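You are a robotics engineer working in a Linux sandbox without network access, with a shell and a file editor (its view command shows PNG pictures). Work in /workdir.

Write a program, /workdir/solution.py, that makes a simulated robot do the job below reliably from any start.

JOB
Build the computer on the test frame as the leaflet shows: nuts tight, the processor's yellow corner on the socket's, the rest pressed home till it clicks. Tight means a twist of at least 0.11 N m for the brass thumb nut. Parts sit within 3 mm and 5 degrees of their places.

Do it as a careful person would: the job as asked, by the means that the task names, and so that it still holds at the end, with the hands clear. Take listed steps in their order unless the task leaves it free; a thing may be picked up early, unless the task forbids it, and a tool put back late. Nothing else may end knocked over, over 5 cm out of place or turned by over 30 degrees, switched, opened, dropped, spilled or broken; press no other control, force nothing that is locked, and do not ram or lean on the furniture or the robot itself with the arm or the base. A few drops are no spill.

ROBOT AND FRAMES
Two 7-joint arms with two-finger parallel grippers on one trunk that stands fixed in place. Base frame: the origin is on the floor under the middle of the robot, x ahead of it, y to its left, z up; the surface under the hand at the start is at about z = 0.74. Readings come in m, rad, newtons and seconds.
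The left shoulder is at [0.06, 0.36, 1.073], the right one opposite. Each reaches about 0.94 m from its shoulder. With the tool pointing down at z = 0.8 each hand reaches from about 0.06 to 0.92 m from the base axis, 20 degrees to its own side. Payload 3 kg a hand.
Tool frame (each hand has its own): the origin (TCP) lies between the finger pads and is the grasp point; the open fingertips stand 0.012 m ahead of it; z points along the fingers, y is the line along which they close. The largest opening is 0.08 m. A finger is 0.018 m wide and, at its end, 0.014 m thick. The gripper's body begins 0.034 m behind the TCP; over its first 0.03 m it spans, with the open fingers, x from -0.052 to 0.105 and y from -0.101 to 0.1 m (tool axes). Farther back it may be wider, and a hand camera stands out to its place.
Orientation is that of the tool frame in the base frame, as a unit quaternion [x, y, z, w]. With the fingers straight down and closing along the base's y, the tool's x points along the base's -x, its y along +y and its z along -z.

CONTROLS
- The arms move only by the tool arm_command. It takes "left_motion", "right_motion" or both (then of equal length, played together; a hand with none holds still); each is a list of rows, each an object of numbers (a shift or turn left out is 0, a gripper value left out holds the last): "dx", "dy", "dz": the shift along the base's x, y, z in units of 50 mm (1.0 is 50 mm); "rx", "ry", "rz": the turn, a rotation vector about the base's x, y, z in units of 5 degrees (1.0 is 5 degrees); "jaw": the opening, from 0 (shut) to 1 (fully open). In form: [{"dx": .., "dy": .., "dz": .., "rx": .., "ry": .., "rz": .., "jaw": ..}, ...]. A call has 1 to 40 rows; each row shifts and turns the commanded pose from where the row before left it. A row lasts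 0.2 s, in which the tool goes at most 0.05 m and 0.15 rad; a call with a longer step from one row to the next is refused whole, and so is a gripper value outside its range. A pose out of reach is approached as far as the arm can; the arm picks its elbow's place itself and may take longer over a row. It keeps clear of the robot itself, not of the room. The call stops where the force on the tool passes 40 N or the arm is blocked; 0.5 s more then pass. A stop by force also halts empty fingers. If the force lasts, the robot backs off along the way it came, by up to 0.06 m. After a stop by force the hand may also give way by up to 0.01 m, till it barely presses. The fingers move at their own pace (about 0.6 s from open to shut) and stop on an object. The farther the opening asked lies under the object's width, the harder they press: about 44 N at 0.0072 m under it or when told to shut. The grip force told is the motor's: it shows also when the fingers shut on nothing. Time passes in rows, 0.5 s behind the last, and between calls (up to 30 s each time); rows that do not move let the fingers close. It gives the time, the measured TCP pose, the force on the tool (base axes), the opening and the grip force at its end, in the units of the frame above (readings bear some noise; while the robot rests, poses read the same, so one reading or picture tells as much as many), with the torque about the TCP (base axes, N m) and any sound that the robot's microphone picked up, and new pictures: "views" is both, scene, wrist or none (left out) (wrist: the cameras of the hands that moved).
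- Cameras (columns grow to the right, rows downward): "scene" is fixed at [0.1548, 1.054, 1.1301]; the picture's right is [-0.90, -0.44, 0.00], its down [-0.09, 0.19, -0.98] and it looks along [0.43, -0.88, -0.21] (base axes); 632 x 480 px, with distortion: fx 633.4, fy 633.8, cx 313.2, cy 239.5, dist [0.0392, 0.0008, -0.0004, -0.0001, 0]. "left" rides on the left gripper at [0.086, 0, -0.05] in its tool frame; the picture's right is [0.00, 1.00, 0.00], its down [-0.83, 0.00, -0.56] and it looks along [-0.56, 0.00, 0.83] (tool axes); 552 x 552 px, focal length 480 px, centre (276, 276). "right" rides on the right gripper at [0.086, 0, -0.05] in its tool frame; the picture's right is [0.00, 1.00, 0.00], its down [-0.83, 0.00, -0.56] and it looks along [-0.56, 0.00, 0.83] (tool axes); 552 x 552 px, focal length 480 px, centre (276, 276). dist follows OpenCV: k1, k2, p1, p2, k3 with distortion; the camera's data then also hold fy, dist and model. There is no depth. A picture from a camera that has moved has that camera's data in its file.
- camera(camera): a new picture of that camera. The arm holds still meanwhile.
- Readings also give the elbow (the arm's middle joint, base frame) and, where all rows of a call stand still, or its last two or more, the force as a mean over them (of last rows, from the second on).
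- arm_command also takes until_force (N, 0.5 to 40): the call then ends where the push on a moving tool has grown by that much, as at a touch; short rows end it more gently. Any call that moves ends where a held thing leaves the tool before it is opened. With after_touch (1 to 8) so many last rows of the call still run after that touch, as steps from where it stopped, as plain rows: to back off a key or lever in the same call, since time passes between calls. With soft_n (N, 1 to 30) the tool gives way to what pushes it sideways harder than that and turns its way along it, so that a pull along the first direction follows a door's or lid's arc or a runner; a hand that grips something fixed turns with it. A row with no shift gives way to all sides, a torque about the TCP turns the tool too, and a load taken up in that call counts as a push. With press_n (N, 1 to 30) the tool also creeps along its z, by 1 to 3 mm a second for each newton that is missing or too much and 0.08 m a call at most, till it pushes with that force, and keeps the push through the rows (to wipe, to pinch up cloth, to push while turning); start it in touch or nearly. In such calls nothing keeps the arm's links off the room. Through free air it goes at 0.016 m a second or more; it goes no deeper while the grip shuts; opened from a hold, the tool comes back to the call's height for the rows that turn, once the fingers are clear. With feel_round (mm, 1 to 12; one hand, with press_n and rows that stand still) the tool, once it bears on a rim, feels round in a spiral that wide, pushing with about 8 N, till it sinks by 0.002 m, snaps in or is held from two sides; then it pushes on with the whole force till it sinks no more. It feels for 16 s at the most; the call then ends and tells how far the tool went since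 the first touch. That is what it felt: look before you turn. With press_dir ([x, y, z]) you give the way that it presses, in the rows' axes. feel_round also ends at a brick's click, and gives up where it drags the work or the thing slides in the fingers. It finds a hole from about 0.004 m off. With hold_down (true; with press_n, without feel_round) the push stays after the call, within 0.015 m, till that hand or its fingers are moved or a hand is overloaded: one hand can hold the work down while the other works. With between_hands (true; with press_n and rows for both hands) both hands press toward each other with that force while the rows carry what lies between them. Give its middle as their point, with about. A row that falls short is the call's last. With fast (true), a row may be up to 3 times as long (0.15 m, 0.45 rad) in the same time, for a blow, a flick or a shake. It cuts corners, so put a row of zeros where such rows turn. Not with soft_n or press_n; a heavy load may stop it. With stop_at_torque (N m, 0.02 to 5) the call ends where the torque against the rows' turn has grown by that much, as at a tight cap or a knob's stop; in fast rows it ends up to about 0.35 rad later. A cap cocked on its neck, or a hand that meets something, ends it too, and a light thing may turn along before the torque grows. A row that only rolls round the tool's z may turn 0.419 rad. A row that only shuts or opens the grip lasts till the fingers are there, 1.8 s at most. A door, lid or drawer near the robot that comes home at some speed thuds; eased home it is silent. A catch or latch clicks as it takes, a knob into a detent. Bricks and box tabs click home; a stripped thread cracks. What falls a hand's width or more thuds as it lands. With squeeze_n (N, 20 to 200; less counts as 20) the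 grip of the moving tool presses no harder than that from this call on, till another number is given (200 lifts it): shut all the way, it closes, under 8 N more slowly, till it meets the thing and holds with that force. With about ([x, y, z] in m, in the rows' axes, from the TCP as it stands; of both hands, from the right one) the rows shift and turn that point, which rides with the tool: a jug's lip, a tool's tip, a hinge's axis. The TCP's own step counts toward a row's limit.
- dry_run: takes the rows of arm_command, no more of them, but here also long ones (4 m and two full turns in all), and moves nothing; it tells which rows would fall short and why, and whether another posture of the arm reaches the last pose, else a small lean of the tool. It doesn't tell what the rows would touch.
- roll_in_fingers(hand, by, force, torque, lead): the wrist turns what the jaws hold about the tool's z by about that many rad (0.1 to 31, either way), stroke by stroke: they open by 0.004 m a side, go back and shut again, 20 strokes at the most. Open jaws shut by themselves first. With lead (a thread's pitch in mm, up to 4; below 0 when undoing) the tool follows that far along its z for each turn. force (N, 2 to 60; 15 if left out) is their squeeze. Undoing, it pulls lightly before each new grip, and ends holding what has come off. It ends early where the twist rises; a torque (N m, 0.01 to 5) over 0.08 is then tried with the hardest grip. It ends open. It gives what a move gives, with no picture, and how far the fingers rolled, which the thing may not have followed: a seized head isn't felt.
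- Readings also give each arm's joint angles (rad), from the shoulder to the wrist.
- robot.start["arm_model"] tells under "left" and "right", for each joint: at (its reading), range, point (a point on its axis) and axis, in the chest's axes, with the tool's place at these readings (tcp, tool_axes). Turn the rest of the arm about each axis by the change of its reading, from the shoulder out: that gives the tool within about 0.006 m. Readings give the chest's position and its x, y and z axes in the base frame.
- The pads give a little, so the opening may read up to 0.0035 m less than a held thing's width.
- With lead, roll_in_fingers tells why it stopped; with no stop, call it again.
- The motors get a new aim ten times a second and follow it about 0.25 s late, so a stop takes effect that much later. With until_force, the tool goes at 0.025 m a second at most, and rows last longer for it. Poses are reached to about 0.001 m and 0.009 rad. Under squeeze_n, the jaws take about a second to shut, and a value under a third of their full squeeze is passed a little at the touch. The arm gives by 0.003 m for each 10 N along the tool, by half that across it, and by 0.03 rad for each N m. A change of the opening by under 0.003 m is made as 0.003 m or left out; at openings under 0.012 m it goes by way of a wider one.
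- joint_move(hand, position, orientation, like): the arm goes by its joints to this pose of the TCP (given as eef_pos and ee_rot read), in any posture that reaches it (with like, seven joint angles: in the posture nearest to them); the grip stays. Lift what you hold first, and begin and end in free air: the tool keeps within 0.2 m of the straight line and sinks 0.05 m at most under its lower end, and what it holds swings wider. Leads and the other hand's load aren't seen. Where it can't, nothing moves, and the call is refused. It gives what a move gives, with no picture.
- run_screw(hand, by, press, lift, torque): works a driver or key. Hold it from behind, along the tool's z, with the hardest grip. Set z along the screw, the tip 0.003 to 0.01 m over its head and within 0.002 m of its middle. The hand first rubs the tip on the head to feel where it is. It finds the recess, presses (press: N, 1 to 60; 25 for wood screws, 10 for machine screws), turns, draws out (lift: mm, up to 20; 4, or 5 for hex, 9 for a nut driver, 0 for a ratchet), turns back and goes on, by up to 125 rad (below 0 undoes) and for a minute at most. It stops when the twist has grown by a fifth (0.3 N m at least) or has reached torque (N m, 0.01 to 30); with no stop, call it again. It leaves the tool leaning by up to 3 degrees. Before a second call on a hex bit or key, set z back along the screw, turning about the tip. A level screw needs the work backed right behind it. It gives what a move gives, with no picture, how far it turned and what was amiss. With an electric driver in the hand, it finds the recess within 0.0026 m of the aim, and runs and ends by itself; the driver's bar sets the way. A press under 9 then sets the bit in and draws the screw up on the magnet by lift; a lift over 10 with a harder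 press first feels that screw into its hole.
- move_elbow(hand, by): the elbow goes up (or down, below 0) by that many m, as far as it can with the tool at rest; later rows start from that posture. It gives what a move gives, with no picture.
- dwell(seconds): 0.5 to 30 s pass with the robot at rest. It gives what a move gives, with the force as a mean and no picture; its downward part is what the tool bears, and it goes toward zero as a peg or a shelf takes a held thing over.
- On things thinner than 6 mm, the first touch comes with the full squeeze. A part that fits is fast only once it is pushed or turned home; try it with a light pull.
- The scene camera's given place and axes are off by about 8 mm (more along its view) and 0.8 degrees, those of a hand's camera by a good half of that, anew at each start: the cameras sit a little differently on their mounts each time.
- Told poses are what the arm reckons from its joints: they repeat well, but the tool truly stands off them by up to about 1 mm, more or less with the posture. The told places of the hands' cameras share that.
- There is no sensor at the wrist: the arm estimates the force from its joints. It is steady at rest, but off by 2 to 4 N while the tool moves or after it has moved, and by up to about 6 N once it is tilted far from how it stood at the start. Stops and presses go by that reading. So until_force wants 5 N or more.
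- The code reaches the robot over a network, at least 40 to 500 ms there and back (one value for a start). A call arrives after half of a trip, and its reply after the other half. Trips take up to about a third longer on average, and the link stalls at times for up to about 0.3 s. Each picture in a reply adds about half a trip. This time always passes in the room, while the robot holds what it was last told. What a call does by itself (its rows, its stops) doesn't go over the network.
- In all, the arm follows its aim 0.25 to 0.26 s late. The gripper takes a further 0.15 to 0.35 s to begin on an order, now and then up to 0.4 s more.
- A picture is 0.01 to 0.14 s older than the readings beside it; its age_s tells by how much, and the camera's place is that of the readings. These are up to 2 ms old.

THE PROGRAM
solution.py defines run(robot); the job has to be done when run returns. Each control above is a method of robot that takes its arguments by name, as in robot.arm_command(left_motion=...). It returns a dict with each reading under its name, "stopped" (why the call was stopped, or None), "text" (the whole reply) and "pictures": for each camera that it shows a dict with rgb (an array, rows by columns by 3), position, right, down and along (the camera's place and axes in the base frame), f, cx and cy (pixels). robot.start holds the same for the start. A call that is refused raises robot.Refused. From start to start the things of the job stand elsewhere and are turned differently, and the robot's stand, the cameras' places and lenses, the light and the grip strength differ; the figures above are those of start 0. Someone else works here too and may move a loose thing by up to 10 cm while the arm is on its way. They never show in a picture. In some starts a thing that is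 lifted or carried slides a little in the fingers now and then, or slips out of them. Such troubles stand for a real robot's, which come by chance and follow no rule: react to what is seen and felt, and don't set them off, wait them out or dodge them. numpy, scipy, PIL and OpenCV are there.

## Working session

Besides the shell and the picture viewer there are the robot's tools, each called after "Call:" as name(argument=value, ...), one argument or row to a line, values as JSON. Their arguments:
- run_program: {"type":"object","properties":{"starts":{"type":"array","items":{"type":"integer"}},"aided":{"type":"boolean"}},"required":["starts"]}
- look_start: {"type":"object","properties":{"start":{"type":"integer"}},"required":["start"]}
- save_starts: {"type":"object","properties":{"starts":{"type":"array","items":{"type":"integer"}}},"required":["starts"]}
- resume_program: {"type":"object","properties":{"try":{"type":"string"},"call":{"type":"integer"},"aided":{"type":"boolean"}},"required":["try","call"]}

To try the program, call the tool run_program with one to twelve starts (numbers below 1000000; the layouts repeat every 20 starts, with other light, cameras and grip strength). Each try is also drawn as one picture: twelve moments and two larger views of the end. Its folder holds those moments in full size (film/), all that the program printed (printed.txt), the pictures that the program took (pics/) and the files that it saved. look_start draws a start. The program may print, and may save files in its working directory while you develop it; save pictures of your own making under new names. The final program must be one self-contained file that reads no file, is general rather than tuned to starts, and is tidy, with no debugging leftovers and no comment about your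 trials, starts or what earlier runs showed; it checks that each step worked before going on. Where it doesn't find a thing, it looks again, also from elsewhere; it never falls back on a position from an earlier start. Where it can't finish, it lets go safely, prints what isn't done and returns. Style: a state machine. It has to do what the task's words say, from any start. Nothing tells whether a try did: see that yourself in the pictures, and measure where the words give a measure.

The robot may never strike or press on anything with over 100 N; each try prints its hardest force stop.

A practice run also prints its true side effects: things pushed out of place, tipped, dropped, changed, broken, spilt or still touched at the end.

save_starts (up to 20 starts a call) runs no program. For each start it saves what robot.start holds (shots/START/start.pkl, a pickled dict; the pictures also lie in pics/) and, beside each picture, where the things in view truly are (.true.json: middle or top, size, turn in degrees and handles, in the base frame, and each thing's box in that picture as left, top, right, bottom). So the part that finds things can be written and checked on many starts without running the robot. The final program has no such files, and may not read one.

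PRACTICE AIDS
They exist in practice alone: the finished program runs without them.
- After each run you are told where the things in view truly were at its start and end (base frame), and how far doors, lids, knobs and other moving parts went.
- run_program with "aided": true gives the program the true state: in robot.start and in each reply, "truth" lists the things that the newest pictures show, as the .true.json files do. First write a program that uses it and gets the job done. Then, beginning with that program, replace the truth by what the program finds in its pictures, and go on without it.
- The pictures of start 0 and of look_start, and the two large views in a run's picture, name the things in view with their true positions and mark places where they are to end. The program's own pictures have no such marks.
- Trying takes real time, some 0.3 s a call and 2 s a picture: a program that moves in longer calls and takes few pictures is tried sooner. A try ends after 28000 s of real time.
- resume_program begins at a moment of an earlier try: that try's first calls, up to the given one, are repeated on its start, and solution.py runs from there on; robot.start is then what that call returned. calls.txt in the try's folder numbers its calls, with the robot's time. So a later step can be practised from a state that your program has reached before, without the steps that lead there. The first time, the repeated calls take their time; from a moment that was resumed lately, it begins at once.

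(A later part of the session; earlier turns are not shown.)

```bash
cd /workdir && cat src/60_job.py
```

```text
# ---------------------------------------------------------------- the job

ATTEMPTS = 6
SURVEY_SPOTS = [(0.48, 0.25), (0.48, -0.05), (0.48, -0.38), (0.72, 0.0), (0.7, 0.3), (0.7, -0.35), (0.4, 0.55), (0.4, -0.62)]
CALIBRATION_VIEWS = [(0.0, 0, 30, 0.28), (0.06, 0, 0, 0.25), (-0.06, 0, 0, 0.25), (0.0, 60, 10, 0.22),
                     (0.0, 0, 0, 0.17), (0.0, -55, 10, 0.22), (0.0, -110, 15, 0.25)]
RUN_TORQUE, SNUG_TORQUE = 0.14, 0.2
PUSH_LIMIT = 34.0


class Job:
    """The state machine: each state is a method that returns the next state."""

    def __init__(self, robot):
        self.robot, self.bench = robot, Bench(robot)
        self.todo = [(kind, seat) for kind in PARTS for seat in kind.seats]
        self.base = self.part = self.arm = self.origin = self.last_seen = None
        self.attempts, self.fast = 0, False
        self.trouble = self.failed = None

    def run(self):
        state = State.SURVEY
        while state is not State.END:
            try:
                state = getattr(self, state.name.lower())()
            except (Trouble, self.robot.Refused) as trouble:
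                self.trouble, self.failed = trouble, state
                self.attempts += 1
                state = State.RECOVER if self.attempts <= ATTEMPTS + 2 else State.END
        self.report()

    @property
    def seat(self):
        return self.base.pose @ self.todo[0][1]

    # ------------------------------------------------------------ looking

    def take_stock(self, view, arm, kinds):
        """Follows the known things in a picture, forgets those that are gone and adds missing ones of these kinds."""
        bench = self.bench
        for thing in list(bench.things):
            others = bench.around(arm, thing)
            if thing is not arm.load and view.sees(thing.points, others).mean() > 0.7:
                if not follow(thing, view, others) and thing.kind not in FURNITURE and thing is not self.base:
                    bench.things.remove(thing)
        for kind in kinds:
            wanted = sum(kind is k for k, _ in self.todo) or kind in FURNITURE
            if len(bench.all(kind)) < wanted:
                found = detect(kind, view, bench.table, bench.around(arm))
                bench.things += found[:wanted - len(bench.all(kind))]

    def overlook(self, target, distance, kinds, lean=34.0, arm=None):
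        """Takes stock of a spot with the hand that is nearer to it."""
        bench = self.bench
        for arm in [arm] if arm else sorted(bench.arms, key=lambda arm: np.linalg.norm(arm.shoulder - target)):
            self.make_way(arm, target)
            tool = bench.vantage(arm, target, distance, lean=lean)
            if tool is not None:
                bench.travel(arm, tool, None if arm.load else FULL_OPENING)
                if not arm.load:
                    arm.untwist()
                return self.take_stock(arm.look(), arm, kinds)

    def make_way(self, arm, target):
        """Parks the other hand if it is near the target."""
        other = self.bench.other(arm)
        if (other.pose[1, 3] - target[1]) * other.sign < 0.4:
            self.bench.park(other, target)

    def calibrate(self, arm):
        """Learns how the hand's camera sits, and the table's height, from pictures of the mainboard."""
        bench = self.bench
        board = self.base if self.base.kind is not FRAME else bench.all(BOARD)[0]
        self.make_way(arm, board.middle)
        views = []
        for aside, yaw, lean, distance in CALIBRATION_VIEWS:
            tool = bench.vantage(arm, board.pose[:3, 3] + [0, aside, 0], distance, yaw * arm.sign, lean)
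            if tool is not None:
                bench.travel(arm, tool, FULL_OPENING)
                views.append(arm.look())
        if not calibrate(board, views):
            raise Trouble("the mainboard is not where it was")
        arm.calibrated = True

    def examine(self, arm, thing, tool, opening):
        """Measures a thing from straight above it, then from where the hand comes down to the tool pose."""
        bench = self.bench
        bench.hover(arm, arm.viewpoint(thing.middle, 0.11 + 1.2 * thing.radius, tool[:3, :3], 18), opening)
        views, others = [arm.look()], bench.around(arm, thing)
        ray = thing.middle - views[0].eye[:3, 3]
        search(thing, views, level(7, 6) + sliding(ray, 4), spread(30, 30, 3, 0.2, 0.2, 30), others)
        if thing.support < RECOGNISED / 2:
            raise Trouble(f"the {thing.kind.name} is not where it was")
        bench.hover(arm, shifted(tool, way_out(tool) * 0.045), opening)
        views.append(arm.look())
        search(thing, views, sliding(ray, 12), UNTILTED, others)
        tilted = Body(thing.shape, thing.pose)
        adjust([tilted], views, [FREE], others, reaches=(6, 5, 4, 3, 2, 1.5, 1.5))
        if tilted.support > thing.support + 0.05:
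            thing.pose, thing.support, thing.weakest = tilted.pose, tilted.support, tilted.weakest
        if thing.weakest < 0.7 * RECOGNISED:
            raise Trouble(f"the {thing.kind.name} is not where it was")
        return views

    def watch_load(self, arm, view):
        """Notes it if the held part has slid in the fingers."""
        part, axes = arm.load, view.tool[:3, :3]
        if not arm.holds(arm.hold.width):
            raise Trouble(f"the {part.kind.name} has slipped out")
        seen = Body(part.shape, view.tool @ arm.grip_seen)
        before = seen.points
        adjust([seen], [view], [CLAMPED / 3], axes=axes, reaches=(2, 1.5))
        sagging = sliding(axes[:, 2], 12) + turning(axes[:, 1], 15, seen.pose[:3, 3] - view.tool[:3, 3])
        for ranges in (sagging, sagging + sliding(axes[:, 0], 10)):
            again = Body(part.shape, view.tool @ arm.grip_seen)
            if seen.support < 0.75 * arm.grip_support and search(again, [view], ranges, CLAMPED, axes=axes) > 1.15 * seen.support:
                seen = again
        if seen.support < 0.7 * RECOGNISED:
            raise Trouble(f"the {part.kind.name} lies askew in the fingers")
        if np.linalg.norm(view.project(seen.points) - view.project(before), axis=1).max() > 2:
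            now = inverse(view.tool) @ seen.pose
            arm.grip, arm.grip_seen = now @ inverse(arm.grip_seen) @ arm.grip, now
            part.pose = view.tool @ arm.grip

    def sight_base(self, arm, tool):
        """Measures the frame or board from low down near the tool pose, where the load leaves enough of it in view."""
        bench, places = self.bench, []
        for shift in product((-0.05, 0, 0.05, 0.1), (-0.15, -0.1, -0.05, 0, 0.05, 0.1, 0.15), (0.05, 0.08, 0.11, 0.15, 0.2)):
            place = shifted(tool, turn("z", tool_yaw(tool)) @ shift)
            seen = Sight(place, arm.mount, arm.opening).sees(self.base.points[::5], [Body(arm.load.shape, place @ arm.grip)])
            places.append((2 * shift[2] + 0.5 * np.hypot(*shift[:2]) - 2 * min(seen.mean(), 0.35), len(places), place))
        free = (place for _, _, place in sorted(places) if arm.reaches(place) and bench.room(arm, place) > TRAVEL_GAP)
        bench.hover(arm, next(free, raised(tool, 0.1)))
        view = arm.look()
        self.watch_load(arm, view)
        self.locate_base(arm, [view], level(8, 2.5))
        return view

    def locate_base(self, arm, views, ranges):
        base = Body(self.base.shape, self.base.pose)
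        if search(base, views, ranges, STANDING, self.bench.around(arm, self.base)) < RECOGNISED:
            raise Trouble("the test frame is not where it was")
        self.base.pose = levelled(base.pose)

    # ------------------------------------------------------------ handling

    def grasp(self, option):
        """Closes the fingers on the part and works out how it sits in them."""
        arm, hold, part = option.arm, option.hold, self.part
        self.examine(arm, part, part.pose @ hold.pose, option.opening)
        tool = part.pose @ hold.pose
        arm.move(shifted(tool, way_out(tool) * 0.035))
        arm.settle(shifted(tool, way_out(tool) * 0.035))
        arm.move(tool, step=0.005, until_force=7)
        arm.settle(tool)
        arm.set_jaws(0)
        view = arm.look()
        if not arm.holds(hold.width):
            raise Trouble(f"the fingers did not get the {part.kind.name}")
        felt = difference(inverse(view.tool) @ part.pose @ hold.pose, np.eye(4)) * [1, 0, 1, 0, 1, 0]
        seen = Body(part.shape, view.tool @ nudged(np.eye(4), felt) @ inverse(hold.pose))
        adjust([seen], [view], [CLAMPED], axes=view.tool[:3, :3])
        arm.grip_seen, arm.grip_support = inverse(view.tool) @ seen.pose, seen.support
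        felt += difference(arm.grip_seen @ hold.pose, np.eye(4)) * [0, 1, 0, 1, 0, 1]
        arm.load, arm.hold, arm.grip = part, hold, nudged(np.eye(4), felt) @ inverse(hold.pose)
        self.arm = arm

    def release(self, arm, opening, way=None):
        """Opens the fingers and draws them off."""
        arm.load = None
        arm.set_jaws(opening)
        way = way_out(arm.pose) if way is None else way
        arm.move(shifted(arm.aim, way * 0.035), step=0.01)

    def free_arc(self, arm, place, opening):
        """The highest yaw and the width (rad) of the widest arc through which the hand can roll."""
        yaws = arm.azimuth(place) - 45 * arm.sign + np.arange(-WRIST_TRAVEL + 7, WRIST_TRAVEL, 5)
        bodies = self.bench.fixed(self.part)
        runs, run = [], 0
        for yaw in yaws:
            tool = pose(place[:3, 3], facing(yaw))
            room = [gaps(hand_shape(opening).solids, tool, b).min() - 7 * MM * (b in self.bench.all(LEAFLET)) for b in bodies]
            run = run + 1 if min(room) > 0.5 * MM else 0
            runs.append((min(run - 1, 44) * 5, -abs(arm.wrist(tool) - 110), yaw))
        width, _, yaw = max(runs)
        if width < 20:
            raise Trouble("there is no room to turn the nut")
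        return yaw, np.radians(width)

    # ------------------------------------------------------------ states

    def survey(self):
        """Finds the frame, trays and leaflet from high up, then the parts in the trays."""
        bench = self.bench
        for spot in SURVEY_SPOTS:
            if not all(bench.all(kind) for kind in FURNITURE):
                self.overlook(np.r_[spot, bench.table], 0.5, FURNITURE, lean=20)
        if not bench.all(FRAME):
            raise Trouble("the test frame is not to be found")
        self.base = bench.all(FRAME)[0]
        self.base.pose = self.base.pose @ offset(yaw=-90 * round((heading(self.base.pose[:3, 0]) + 90) / 90))
        for tray, kinds in ((BOARD_TRAY, PARTS[:2]), (PARTS_TRAY, PARTS[2:])):
            for thing in bench.all(tray):
                self.overlook(thing.pose[:3, 3], 0.4, kinds)
        for tray, board in product(bench.all(BOARD_TRAY), bench.all(BOARD)):
            tray.pose = tray.pose @ offset(yaw=180 * ((inverse(tray.pose) @ board.pose)[1, 3] > 0))
        bench.ground = TABLE
        return State.CHOOSE

    def choose(self):
        """Ticks off the step that is done and takes up the next."""
        bench = self.bench
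        if self.part:
            kind, seat = self.todo.pop(0)
            bench.things.remove(self.part)
            if kind is BOARD:
                shape, self.base.pose = joined(BOARD.shape, FRAME.shape, inverse(seat)), levelled(self.part.pose)
            else:
                shape = joined(self.base.shape, kind.shape, seat)
            self.base.shape, self.base.kind = shape, replace(BOARD, name="computer", shape=shape, support=0, seats=())
        self.part, self.last_seen, self.attempts, bench.whim = None, None, 0, 0.0
        return State.FIND if self.todo else State.FINISH

    def find(self):
        """Looks for the step's part: where it was, round there, then all over the table."""
        bench, kind = self.bench, self.todo[0][0]
        spots = [thing.middle for thing in sorted(bench.all(kind), key=lambda thing: apart(thing.pose, self.seat))]
        if self.last_seen is not None:
            spots += [self.last_seen + [*shift, 0] for shift in ((0, 0), (0, 0.12), (0, -0.12))]
        spots += [thing.pose[:3, 3] for thing in bench.all(BOARD_TRAY) + bench.all(PARTS_TRAY) + [self.base]]
        for spot in spots + SURVEY_SPOTS:
            target = np.r_[spot[:2], bench.table]
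            self.overlook(target, 0.32, [kind])
            near = [thing for thing in bench.all(kind) if apart(thing.pose, pose(target)) < 0.17]
            if near:
                self.part = min(near, key=lambda thing: apart(thing.pose, pose(target)))
                self.last_seen, self.fast = self.part.middle, False
                return State.PICK
        raise Trouble(f"the {kind.name} is not to be found")

    def pick(self):
        bench, part = self.bench, self.part
        if part.kind is NUT and self.arm and apart(part.pose, self.seat) < 3 * MM:
            part.pose = raised(self.seat, 4 * MM)
            return State.SCREW
        option, sequel = bench.plan(part, self.seat)
        if option.cost == np.inf:
            raise Trouble(f"no hand can get at the {part.kind.name}")
        for arm in bench.arms if sequel is State.HAND_OVER else [option.arm]:
            if not arm.calibrated:
                self.calibrate(arm)
                return State.FIND
        self.make_way(option.arm, self.seat[:3, 3])
        self.make_way(option.arm, part.middle)
        self.grasp(option)
        self.origin = part.pose
        option.arm.move(raised(option.arm.aim, 0.02), step=0.005)
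        return sequel

    def hand_over(self):
        """Shows a part that lay on its side upright to the other hand, which takes it from above."""
        bench, giver, part = self.bench, self.arm, self.part
        option = bench.meeting(giver, giver.hold, part, self.seat)
        if option.cost == np.inf:
            return State.SET_ASIDE
        goal = option.place @ inverse(giver.grip)
        bench.park(option.arm, goal[:3, 3])
        bench.travel(giver, pose(goal[:3, 3], facing(tool_yaw(goal))))
        bench.travel(giver, goal)
        self.watch_load(giver, giver.look())
        self.grasp(option)
        self.release(giver, giver.hold.width + 10 * MM, -giver.pose[:3, 2])
        giver.move(shifted(giver.aim, -0.2 * giver.pose[:3, 2]))
        bench.park(giver, self.seat[:3, 3])
        self.origin = None
        return State.INSERT

    def set_aside(self):
        """Lays the held part down: in its holder if it needs one, else where there is room."""
        bench, arm, part = self.bench, self.arm, self.part
        if part.kind in (MEMORY, CARD) and self.origin is not None:
            option = bench.option(arm, arm.hold, self.origin, part)
        else:
            option = bench.free_place(arm, part)
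        if option.cost == np.inf:
            raise Trouble(f"there is no place to lay the {part.kind.name} down")
        goal = raised(option.place @ inverse(arm.grip), 0.015)
        self.make_way(arm, goal[:3, 3])
        bench.travel(arm, goal)
        arm.settle(goal)
        arm.press(5)
        self.release(arm, option.opening)
        self.last_seen = part.middle
        self.attempts += 1
        return State.FIND if self.attempts <= ATTEMPTS else State.FINISH

    def insert(self):
        """Lowers the held part into its socket, feeling for it if need be, and lets go."""
        bench, arm, part = self.bench, self.arm, self.part
        kind = part.kind
        option = bench.seating(arm, arm.hold, part, self.seat)
        if option.cost == np.inf:
            return State.SET_ASIDE
        on_base = inverse(self.base.pose) @ option.place

        def goal(height):
            return raised(self.base.pose @ on_base @ inverse(arm.grip), height * MM)

        def height():
            return (part.pose[2, 3] - self.seat[2, 3]) / MM

        far = self.sight_base(arm, goal(0))
        bench.hover(arm, goal(kind.rim + 30))
        arm.move(goal(kind.rim + 12), step=0.005, until_force=7)
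        near = arm.look()
        self.watch_load(arm, near)
        again = Body(self.base.shape, self.base.pose)
        if search(again, [near], level(2, 0.5), RESTING, bench.around(arm, self.base)) < RECOGNISED / 2:
            raise Trouble("the test frame is not where it was")
        self.locate_base(arm, [far, near], level(0.5, 0.2))
        arm.move(goal(kind.rim + 5))
        arm.settle(goal(kind.rim + 5), apply(arm.grip, part.shape.points[::5]), 0.35 * MM)
        arm.clicked = False
        arm.press(5)
        if height() > max(kind.rim - 3, 1.6):
            arm.press(8, rows=3, feel_round=min(2 + self.attempts, 4))
        if height() > max(kind.rim - 1, 2):
            raise Trouble(f"the {kind.name} does not go in")
        self.fast = arm.clicked
        self.release(arm, option.opening)
        return State.INSPECT

    def inspect(self):
        """Checks by eye that the part is in its socket, and at the end that it is right down."""
        bench, arm, part = self.bench, self.arm, self.part
        kind = part.kind
        tool = pose(part.middle + UP * 0.015, facing(tool_yaw(arm.pose)))
        views = self.examine(arm, part, tool, FULL_OPENING)
        if kind is not BOARD:
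            self.locate_base(arm, views, level(3, 1))
        error = inverse(self.seat) @ part.pose
        askew = 0 if kind is NUT else abs(wrap(heading(error[:3, 0]), 360 / kind.turns))
        home = self.fast or kind.fixing is State.CHOOSE
        if np.linalg.norm(error[:2, 3]) > 2.5 * MM or askew > 4 or tilt(error) > (2.5 if home else 6):
            raise Trouble(f"the {kind.name} sits askew")
        if error[2, 3] > (1.4 if home else kind.rim + 1.5) * MM:
            raise Trouble(f"the {kind.name} sits too high")
        return State.CHOOSE if home else kind.fixing

    def screw(self):
        """Runs the nut down stroke by stroke till the torque rises, then snugs it."""
        arm, opening, rolled = self.arm, 25 * MM, 0.0
        centre, lowest = self.part.pose[:3, 3] + UP * NUT_HOLD, self.seat[2, 3] + NUT_HOLD
        yaw, arc = self.free_arc(arm, raised(self.seat, NUT_HOLD), opening)
        self.bench.hover(arm, pose(centre + UP * 0.03, facing(yaw)), opening)
        arm.settle(pose(centre + UP * 0.03, facing(yaw)))
        arm.move(pose(centre, facing(yaw)), step=0.005, until_force=7)

        def stroke(angle, torque):
            """The hand gives way as it rolls, which tells where the nut's axis is."""
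            arm.roll_to(pose(centre, facing(yaw)))
            before = arm.pose
            angle, tight = arm.roll(min(angle, arc), torque)
            swing = (arm.pose @ inverse(before))[:2]
            if np.trace(swing[:, :2]) < 0:
                axis = np.linalg.solve(np.eye(2) - swing[:, :2], arm.pose[:2, 3] - swing[:, :2] @ before[:2, 3])
                centre[:2] += 0.6 * (axis - centre[:2])
            centre[2] = max(centre[2] - angle / (2 * np.pi) * THREAD_LEAD * MM, lowest)
            return angle, tight

        while not self.fast and rolled < 70:
            angle, tight = stroke(arc, RUN_TORQUE)
            rolled += max(angle, 0.5)
            if tight:
                stroke(1.2, SNUG_TORQUE)
                self.fast = stroke(0.6, RUN_TORQUE)[1]
        self.release(arm, opening)
        if not self.fast:
            raise Trouble("the thumb nut does not get tight")
        self.part.pose = self.seat
        return State.INSPECT

    def push(self):
        """Bears down on the part with shut fingertips, a little more each time, till it clicks."""
        bench, arm, part = self.bench, self.arm, self.part
        tips = raised(part.pose @ offset(*part.kind.top), 12 * MM)[:3, 3]
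        tools = [pose(tips, facing(heading(self.base.pose[:3, 0]) + yaw)) for yaw in (0, 90, 180, 270)]

        def awkward(tool):
            room = [gaps(hand_shape(0).solids, raised(tool, -2 * MM), body, UP * 0.04) for body in bench.fixed(part)]
            return crowding(np.concatenate(room)) + abs(arm.wrist(tool) - arm.wrist(arm.pose)) / 900

        tool = min(filter(arm.reaches, tools), key=awkward)
        bench.hover(arm, raised(tool, 0.025), 0.0)
        arm.set_jaws(0)
        arm.move(raised(tool, 3 * MM), step=0.01)
        arm.settle(raised(tool, 3 * MM))
        for _ in range(30):
            if not arm.play([raised(arm.aim, -1.5 * MM)] * 2, views="none") or arm.clicked or arm.force[2] > PUSH_LIMIT:
                break
        part.pose = raised(part.pose, min(arm.pose[2, 3] - tips[2], 0))
        self.fast = arm.clicked
        arm.move(raised(arm.pose, 0.03))
        if not self.fast:
            raise Trouble(f"the {part.kind.name} does not click")
        return State.INSPECT

    def recover(self):
        """Gets the hands free, sees where things stand and decides where to take the step up again."""
        bench = self.bench
        bench.whim = 0.2 * self.attempts
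        for arm in bench.arms:
            if arm.load and not arm.holds(arm.hold.width):
                self.last_seen = arm.load.middle
                bench.things.remove(arm.load)
                arm.load = None
            if bench.room(arm, arm.pose) < TRAVEL_GAP and tilt(arm.pose) > 130:
                if not arm.load:
                    arm.set_jaws(arm.opening + 8 * MM)
                arm.move(raised(arm.aim, 0.04), step=0.01)
        holder = next((arm for arm in bench.arms if arm.load), None)
        if self.attempts > ATTEMPTS:
            return State.SET_ASIDE if holder and self.failed is not State.SET_ASIDE else State.FINISH
        if self.base is None:
            return State.SURVEY
        if self.failed in (State.INSERT, State.INSPECT):
            self.overlook(self.base.pose[:3, 3], 0.38, [self.todo[0][0]])
        if holder:
            if self.attempts % 3 == 0:
                return State.SET_ASIDE
            return State.HAND_OVER if abs(holder.hold.pose[2, 2]) < 0.4 else State.INSERT
        if self.failed is State.SCREW or self.failed is State.PUSH and self.attempts % 2:
            return State.INSPECT
        if self.fast:
            return State.INSPECT if self.attempts < 3 else State.CHOOSE
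        return State.FIND

    def finish(self):
        """Takes both hands clear."""
        for arm in self.bench.arms:
            self.bench.park(arm, self.base.pose[:3, 3])
        return State.END

    def report(self):
        if self.todo:
            print(f"Not done: {', '.join(kind.name for kind, _ in self.todo)}. Last trouble: {self.trouble}.")
        else:
            print("The computer is built.")


def run(robot):
    Job(robot).run()
```

```bash
cd /workdir && cat dev.py live.py ed.py solution.py td.py data.py lg.sh last.sh fd.py tools.py; ls runs | tail -20; df -h /workdir | tail -1
```

```text
import pickle, sys, glob, time, re
for f in sorted(glob.glob('/workdir/src/*.py')):
    exec(compile(open(f).read(),f,'exec'))
class Rec:
    """Development only: logs every call and keeps the pictures."""
    def __init__(s,robot):
        s._r=robot; s.start=robot.start; s.Refused=robot.Refused; s.shots=[]; s.f=open('log.txt','w'); s.n=0; s.tag=''; s.strict=True; s.h='left'; s.w={h:robot.start.get(h+'_grip_width') for h in('left','right')}
    def log(s,*a): print(*a,file=s.f,flush=True)
    def __getattr__(s,name):
        fn=getattr(s._r,name)
        def call(**k):
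            try: rep=fn(**k)
            except s._r.Refused as e:
                s.log('REFUSED',name,str(e)[:300]); raise
            s.n+=1
            for h in s.w: s.w[h]=rep.get(h+'_grip_width',s.w[h])
            h=k.get('hand') or k.get('camera') or ('left' if 'left_motion' in k else 'right' if 'right_motion' in k else s.h); s.h=h
            opts={a:(b if not a.endswith('motion') else len(b)) for a,b in k.items() if a not in('hand','camera')}
            ex=[l[:260] for l in rep['text'].split('\n') if not l.startswith(('left_','right_','chest','time','left joints','right joints','pictures','truth','stops so far'))]
            if 'truth' in rep: s.truth=rep['truth']
            if name=='camera': s.log(f'#{s.n} camera {h}')
            elif k.get('views')=='wrist':
                p=dict(rep['pictures'][h]); p.update(hand=h,width=s.w[h],tag=s.tag,truth=rep.get('truth'),call=s.n,tool=pose(rep[h+'_eef_pos'],Rotation.from_quat(rep[h+'_ee_rot']).as_matrix())); s.shots.append(p)
                s.log(f'#{s.n} shot {len(s.shots)-1} {h} {s.tag}')
            elif name=='dry_run': s.log(f'#{s.n} dry',rep['text'][:160].replace('\n',' | '))
            else:
                R=Rotation.from_quat(rep[h+'_ee_rot']).as_matrix()@DOWN
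                e=Rotation.from_matrix(R).as_euler('ZYX',degrees=True)
                s.log(f"#{s.n} t={rep['time']:.0f} {h[0]} {name[:4]} {' '.join(f'{a[-6:]}={b:.3g}' if isinstance(b,float) else f'{a[-6:]}={b}' for a,b in opts.items())} | {' '.join(f'{x*1e3:.1f}' for x in rep[h+'_eef_pos'])} ypr {e[0]:.1f} {e[1]:.1f} {e[2]:.1f} F {rep[h+'_force']} T {rep[h+'_wrist_torque']} w {rep[h+'_grip_width']*1e3:.1f}/{rep[h+'_grip_force']:.0f}",*ex)
            if s.strict and 'passed its limit' in rep['text']: raise SystemError('force stop')
            return rep
        return call
    def save(s): pickle.dump(s.shots,open('shots.pkl','wb'))
def fmt(T): return ' '.join(f'{x*1e3:.2f}' for x in T[:3,3])+' / '+' '.join(f'{x:.2f}' for x in Rotation.from_matrix(T[:3,:3]).as_euler('ZYX',degrees=True))
def fd(t): return ' '.join(f'{x*1e3:.2f}' for x in t[:3])+' / '+' '.join(f'{x:.2f}' for x in np.degrees(t[3:]))
def main(fn):
    def run(robot):
        r=Rec(robot)
        try: fn(r)
        except SystemError as e: r.log('ABORT',e)
        finally: r.save()
    return run

def views_of(S,mount): return [View(s,s['tool'],mount,s['width']) for s in S]
def shots(run): return pickle.load(open(glob.glob(f'/workdir/runs/{run:03d}_*')[0]+'/shots.pkl','rb'))
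import warnings; warnings.filterwarnings('ignore',message='Gimbal')
def load_ck(run,call=None):
    class U(pickle.Unpickler):
        def persistent_load(s,p): return None if p[0]=='R' else (PARTS+FURNITURE)[p[1]]
    path=sorted(glob.glob(f'/workdir/runs/{run:03d}_*/ck{"*" if call is None else f"{call:04d}"}.pkl'))[-1]
    return U(open(path,'rb')).load()[0]
def run_views(run):
    j=load_ck(run); M={a.side:a.mount for a in j.bench.arms}; S=shots(run)
    return S,(lambda i:View(S[i],S[i]['tool'],M[S[i]['hand']],S[i]['width'])),j
def shots_of(run,start): return pickle.load(open(f'/workdir/runs/{run:03d}_start{start}/shots.pkl','rb'))
"""Development harness: the program of src/ with logging, and optionally the practice aid as its finder."""
import dev, traceback, time
from dev import *
G=dev.__dict__
NAMES={'test frame':'test frame','mainboard':'mainboard','thumb nut':'brass thumb nut','processor':'processor','chipset cooler':'copper chipset cooler','heat sink':'processor heat sink','fan':'processor fan','power module':'yellow power module','memory module':'red memory module','graphics card':'purple graphics card','mainboard tray':'black mainboard tray','component tray':'beige component tray','leaflet':'computer leaflet'}
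R=[None]; J=[None]
def log(*a): R[0].log(*a)
def truth_poses(kind,truth):
    out=[]
    for t in truth or []:
        if t['name']!=NAMES[kind.name]: continue
        c=np.array(t['centre']); lo,hi=kind.shape.solids[:,0].min(0),kind.shape.solids[:,1].max(0); mid=(lo+hi)/2
        if kind is LEAFLET:
            Rm=turn('z',t['yaw']); out.append([pose(np.r_[c[:2],.74]+Rm@[0,-.0965,0]+Rm@turn('x',63.2)@[0,.1485,0],Rm@turn('x',63.2))]); continue
        if t['tilt']<30: Rs=[turn('z',t['yaw'])]
        else: Rs=[turn('z',t['yaw']+k)@ON_SIDE for k in(0,90,180,270)]
        Ts=[pose(c-Rm@mid,Rm) for Rm in Rs]
        if kind in FURNITURE:
            for T in Ts: T[2,3]=.74
        out.append(Ts)
    return out
def aided_detect(kind,view,table,others):
    found=[]
    for Ts in truth_poses(kind,R[0].truth):
        fits=[Thing(kind,T) for T in Ts]
        if any(getattr(o,'kind',0) is kind and np.linalg.norm(o.middle-fits[0].middle)<.015 for o in others): continue
        if len(fits)>1 or kind not in FURNITURE:
            for f in fits: follow(f,view,others)
        found.append(max(fits,key=lambda f:f.support))
    return found
def nm(b): return getattr(getattr(b,'kind',None),'name','') or next((k.name for k in PARTS+FURNITURE if k.shape is b.shape),'base')
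def harness(aided=False,before=None,verbose=1):
    if aided: G['detect']=aided_detect
    det=G['detect']
    def detect(kind,view,*a,**k):
        t=time.time(); f=det(kind,view,*a,**k); log('    detect',kind.name,[(fmt(b.pose),round(float(b.support),2)) for b in f],f'{time.time()-t:.1f}s'); return f
    G['detect']=detect
    srch=G['search']
    def search(body,views,*a,**k):
        p=body.pose; t=time.time(); s=srch(body,views,*a,**k); who=sys._getframe(1).f_code.co_name
        if who=='locate_base': who=sys._getframe(2).f_code.co_name
        if who not in('follow','calibrate','detect') or s<.35 and who=='follow': log(f'    {who} {nm(body)} {len(views)}v {s:.2f}{f"/{body.weakest:.2f}" if len(views)>1 else ""} @ {fmt(body.pose)} d {fd(difference(body.pose,p))} {time.time()-t:.1f}s')
        return s
    G['search']=search
    cal=G['calibrate']
    def calibrate(body,views,*a,**k):
        ok=cal(body,views,*a,**k); log('    calibrated',ok,len(views),round(body.support,2),fmt(body.pose),'mount',fd(difference(views[0].mount.error,np.eye(4)))); return ok
    G['calibrate']=calibrate
    def wrapm(cls,name,pre=None,post=None):
        fn=getattr(cls,name)
        def w(self,*a,**k):
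            if pre: pre(self,*a,**k)
            try: out=fn(self,*a,**k)
            except Trouble as e:
                if name.upper() in State.__members__: log('!! TROUBLE',name,e)
                raise
            if post: post(self,out,*a,**k)
            return out
        setattr(cls,name,w)
    def pre(name):
        def f(j):
            R[0].tag=f"{name}:{j.todo[0][0].name if j.todo else ''}"; log('==',R[0].tag,f'try {j.attempts} real {time.time()-T0:.0f} call {R[0].n}')
            if name in('find','pick','insert','screw','push','hand_over','survey','inspect'): checkpoint(j,name)
        return f
    def rel(j,out=None,*a):
        if j.part is not None: log('    on seat',j.part.kind.name,fmt(inverse(j.seat)@j.part.pose),round(float(j.part.support),2))
    for st in State:
        if st is not State.END: wrapm(Job,st.name.lower(),pre(st.name.lower()),rel if st is State.INSPECT else None)
    def opt(o): return f'{o.cost:.2f} {o.arm.side} hold {fmt(o.hold.pose@pose(rotation=DOWN))} open {o.opening*1e3:.1f} yaw {tool_yaw(o.place@o.hold.pose):.0f}' if o.cost<np.inf else 'none'
    wrapm(Bench,'plan',post=lambda b,out,*a:log('    plan',opt(out[0]),out[1].name))
    wrapm(Arm,'press',post=lambda a,out,*x,**k:rel(J[0]))
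    wrapm(Arm,'settle',post=lambda a,out,goal,*x:log('    settled',fd(difference(goal,a.pose))))
    wrapm(Job,'grasp',post=lambda j,out,o:log('    grip',fd(difference(o.arm.grip@o.hold.pose,np.eye(4))),'seen',fd(difference(o.arm.grip_seen@o.hold.pose,np.eye(4))),round(float(o.arm.grip_support),2)))
    wrapm(Job,'free_arc',post=lambda j,out,*a:log('    arc',out))
    T0=time.time()
    def checkpoint(j,name):
        import io
        kinds={id(k):('K',i) for i,k in enumerate(PARTS+FURNITURE)}
        class P(pickle.Pickler):
            def persistent_id(s,o): return ('R',0) if o is R[0] else kinds.get(id(o))
        f=open(f'ck{R[0].n+R[0].base:04d}.pkl','wb'); pics=[a.picture for a in j.bench.arms]
        for a in j.bench.arms: a.picture=None
        P(f).dump((j,name)); f.close()
        for a,p in zip(j.bench.arms,pics): a.picture=p
    globals()["checkpoint_fn"]=checkpoint
    def run(robot,resume=None):
        r=R[0]=Rec(robot); log('BEGIN',time.strftime('%X')); r.strict=False; r.base=0; r.truth=robot.start.get('truth')
        try:
            if resume:
                class U(pickle.Unpickler):
                    def persistent_load(s,p): return r if p[0]=='R' else (PARTS+FURNITURE)[p[1]]
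                path=glob.glob(f'/workdir/runs/{resume[0]:03d}_*/ck{resume[1]:04d}.pkl')[0]; r.base=resume[1]
                j,name=U(open(path,'rb')).load(); J[0]=j
                if before: name=before(j) or name
                first=[State[name.upper()]]; survey=Job.survey
                Job.survey=lambda s:first.pop() if first else survey(s)
            else:
                j=J[0]=Job(r)
                if before: before(j)
            j.run()
        except SystemError as e: log('ABORT',e)
        except Exception: log(traceback.format_exc())
        finally: r.save(); log('END',f'real {time.time()-T0:.0f}')
    return run
def sub(p,*pairs):
    import glob
    p=glob.glob('/workdir/src/'+p+'*.py')[0] if p.isdigit() else p
    s=open(p).read()
    for a,b in zip(pairs[::2],pairs[1::2]):
        assert s.count(a)==1,(p,a,s.count(a)); s=s.replace(a,b)
    open(p,'w').write(s)
def between(p,a,b,new):
    import glob
    p=glob.glob('/workdir/src/'+p+'*.py')[0] if p.isdigit() else p
    s=open(p).read(); i=s.index(a); j=s.index(b,i+1) if b else len(s); open(p,'w').write(s[:i]+new+s[j:])
import sys; sys.path.insert(0,'/workdir')
import live
from dev import *
def before(j):
    def choose(s):
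        b=s.bench
        for k in (NUT,PROCESSOR,MEMORY):
            s.robot.tag='find:'+k.name
            if b.all(k): s.overlook(np.r_[b.all(k)[0].middle[:2],b.table],.32,[k])
        a=b.arms[1]; a.set_jaws(0); a.play([a.aim]*3)
        live.checkpoint_fn(s,'x')
        return State.END
    Job.choose=choose
run=live.harness(aided=True,before=before)
import sys; sys.path.insert(0,'/workdir')
from data import *
cv2.setNumThreads(1)
FP=[]
def right(k,f,G):
    return [i for i,Ts in enumerate(G) for p in Ts if np.linalg.norm(Body(k.shape,p).middle-f.middle)<.022 and (k is NUT or np.degrees(np.arccos(np.clip(p[:3,2]@f.pose[:3,2],-1,1)))<10 and (abs(f.pose[2,2])<.3 or abs(wrap(heading(p[:3,0])-heading(f.pose[:3,0]),360/k.turns))<4))]
def evaluate(sets,kinds):
    R={k.name:dict(hit=[],miss=[],fp=[]) for k in kinds}
    for st,views,T in sets:
        for vi,v in enumerate(views):
            A=likeliest([f for k in kinds for f in detect(k,v,.74,[])],lambda k:max(1,len(k.seats)))
            for k in kinds:
                r=R[k.name]; G=live.truth_poses(k,T); used=set()
                for f in A:
                    if f.kind is not k: continue
                    ok=right(k,f,G); used|=set(ok)
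                    if not ok and G: FP.append((float(f.score),k.name,v,f))
                    if ok or G: r['hit' if ok else 'fp'].append((round(float(f.score),2),st,vi))
                for i,Ts in enumerate(G):
                    if i not in used and v.sees(Body(k.shape,Ts[0]).points).mean()>.85: r['miss'].append((st,vi))
    for n,r in R.items():
        h=np.array(r['hit']).reshape(-1,3)
        print(f"{n}: hit {len(h)}",np.percentile(h[:,0],[0,10,50]).round(2) if len(h) else '',f"miss {len(r['miss'])}",r['miss'][:6],f"fp {len(r['fp'])}",sorted(r['fp'],reverse=True)[:4])
if __name__=='__main__':
    part=int(sys.argv[2]); ks=PARTS+FURNITURE
    evaluate((s for s in survey_set(int(sys.argv[1])) if s[0]%2==part),ks)
    from fd import draw,mont
    ims=[]
    for s,n,v,f in sorted(FP,key=lambda x:-x[0])[:24]:
        r=int(np.clip(np.ptp(v.project(f.points),axis=0).max()*2*1.6,200,1104))//2*2
        im=cv2.resize(draw(v,[f],crop=r),(260,260),interpolation=cv2.INTER_AREA); cv2.putText(im,f'{n[:14]} {s:.2f}',(2,14),0,.5,(255,255,255)); ims.append(im)
    if ims: mont(ims,6,f'tmp/fp{part}.png')
from dev import *
import live
def survey_set(run):
    for d in sorted(glob.glob(f'/workdir/runs/{run:03d}_start*')):
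        S=pickle.load(open(d+'/shots.pkl','rb')); T={}
        for s in S:
            for t in s['truth'] or []: T[(t['name'],tuple(t['centre']))]=t
        yield int(d.split('start')[1]),[View(s,s['tool'],Mount(s,s['tool']),s['width']) for s in S],list(T.values())
def top_points(shape,rest,n=7):
    """points on the upper faces"""
    c=apply(rest,box_corners(shape.solids)); lo,hi=c.min(1),c.max(1)
    t=(np.arange(n)+.5)/n; g=np.array([[x,y] for x in lo[:,0].min()+t*(hi[:,0].max()-lo[:,0].min()) for y in lo[:,1].min()+t*(hi[:,1].max()-lo[:,1].min())])
    inside=((g[:,None]>=lo[:,:2])&(g[:,None]<=hi[:,:2])).all(2); z=np.where(inside,hi[:,2],-9).max(1)
    return apply(inverse(rest),np.c_[g,z][z>-9])
#!/bin/bash
# the log without the robot calls, save for remarkable ones
d=$1; [ -d "$d" ] || d=$(ls -d /workdir/runs/$(printf %03d $((10#${1:-0})))_* 2>/dev/null); [ -d "$d" ] || d=$(/workdir/last.sh)
grep -E '^[^#]|stopped|heard|reach|REFUSED|feel' $d/log.txt | sed -E 's/ T \[[^]]*\]//' | cut -c1-${2:-230}
ls -d /workdir/runs/*/ | tail -${1:-1} | head -1
from dev import *
from tools import *
def draw(view,bodies,zoom=2,crop=None,others=(),at=None):
    im=cv2.resize(view.rgb,None,fx=zoom,fy=zoom,interpolation=cv2.INTER_CUBIC); allp=[]
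    for b in bodies:
        P=apply(b.pose,b.shape.points); s=view.sees(P,list(bodies)+list(others)); u=(view.project(P[s])+0.5)*zoom-0.5; allp.append(u)
        for x,y in u: cv2.circle(im,(int(round(x*16)),int(round(y*16))),14,(255,0,255),-1,cv2.LINE_AA,4)
    if crop:
        u=np.concatenate(allp); c=((u.min(0)+u.max(0))/2).astype(int) if len(u) else np.array([276*zoom]*2)
        if at is not None: c=((view.project(np.array([at]))[0]+.5)*zoom).astype(int)
        c=np.clip(c,crop//2,552*zoom-crop//2); im=im[c[1]-crop//2:c[1]+crop//2,c[0]-crop//2:c[0]+crop//2]
    return im
src=open('/workdir/fitdims.py').read(); exec(src[src.index('def dims'):])
import numpy as np, cv2, pickle, json
from PIL import Image
def mont(ims, cols, name, size=None):
    ims=[np.asarray(Image.open(i).convert('RGB')) if isinstance(i,str) else i for i in ims]
    if size: ims=[cv2.resize(i,size,interpolation=cv2.INTER_AREA if size[0]<i.shape[1] else cv2.INTER_CUBIC) for i in ims]
    h=max(i.shape[0] for i in ims); w=max(i.shape[1] for i in ims)
    rows=(len(ims)+cols-1)//cols
    M=np.zeros((rows*h,cols*w,3),np.uint8)
    for k,i in enumerate(ims):
        M[k//cols*h:k//cols*h+i.shape[0],k%cols*w:k%cols*w+i.shape[1]]=i
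    Image.fromarray(M).save(name)
018_start10
019_start10
020_start10
021_start10
022_start10
023_start10
024_start10
025_start10
026_start20
026_start21
026_start22
026_start23
026_start24
026_start25
026_start26
026_start27
026_start28
026_start29
026_start31
026_start32
/dev/vda        252G  2.5G   79G   3% /
```

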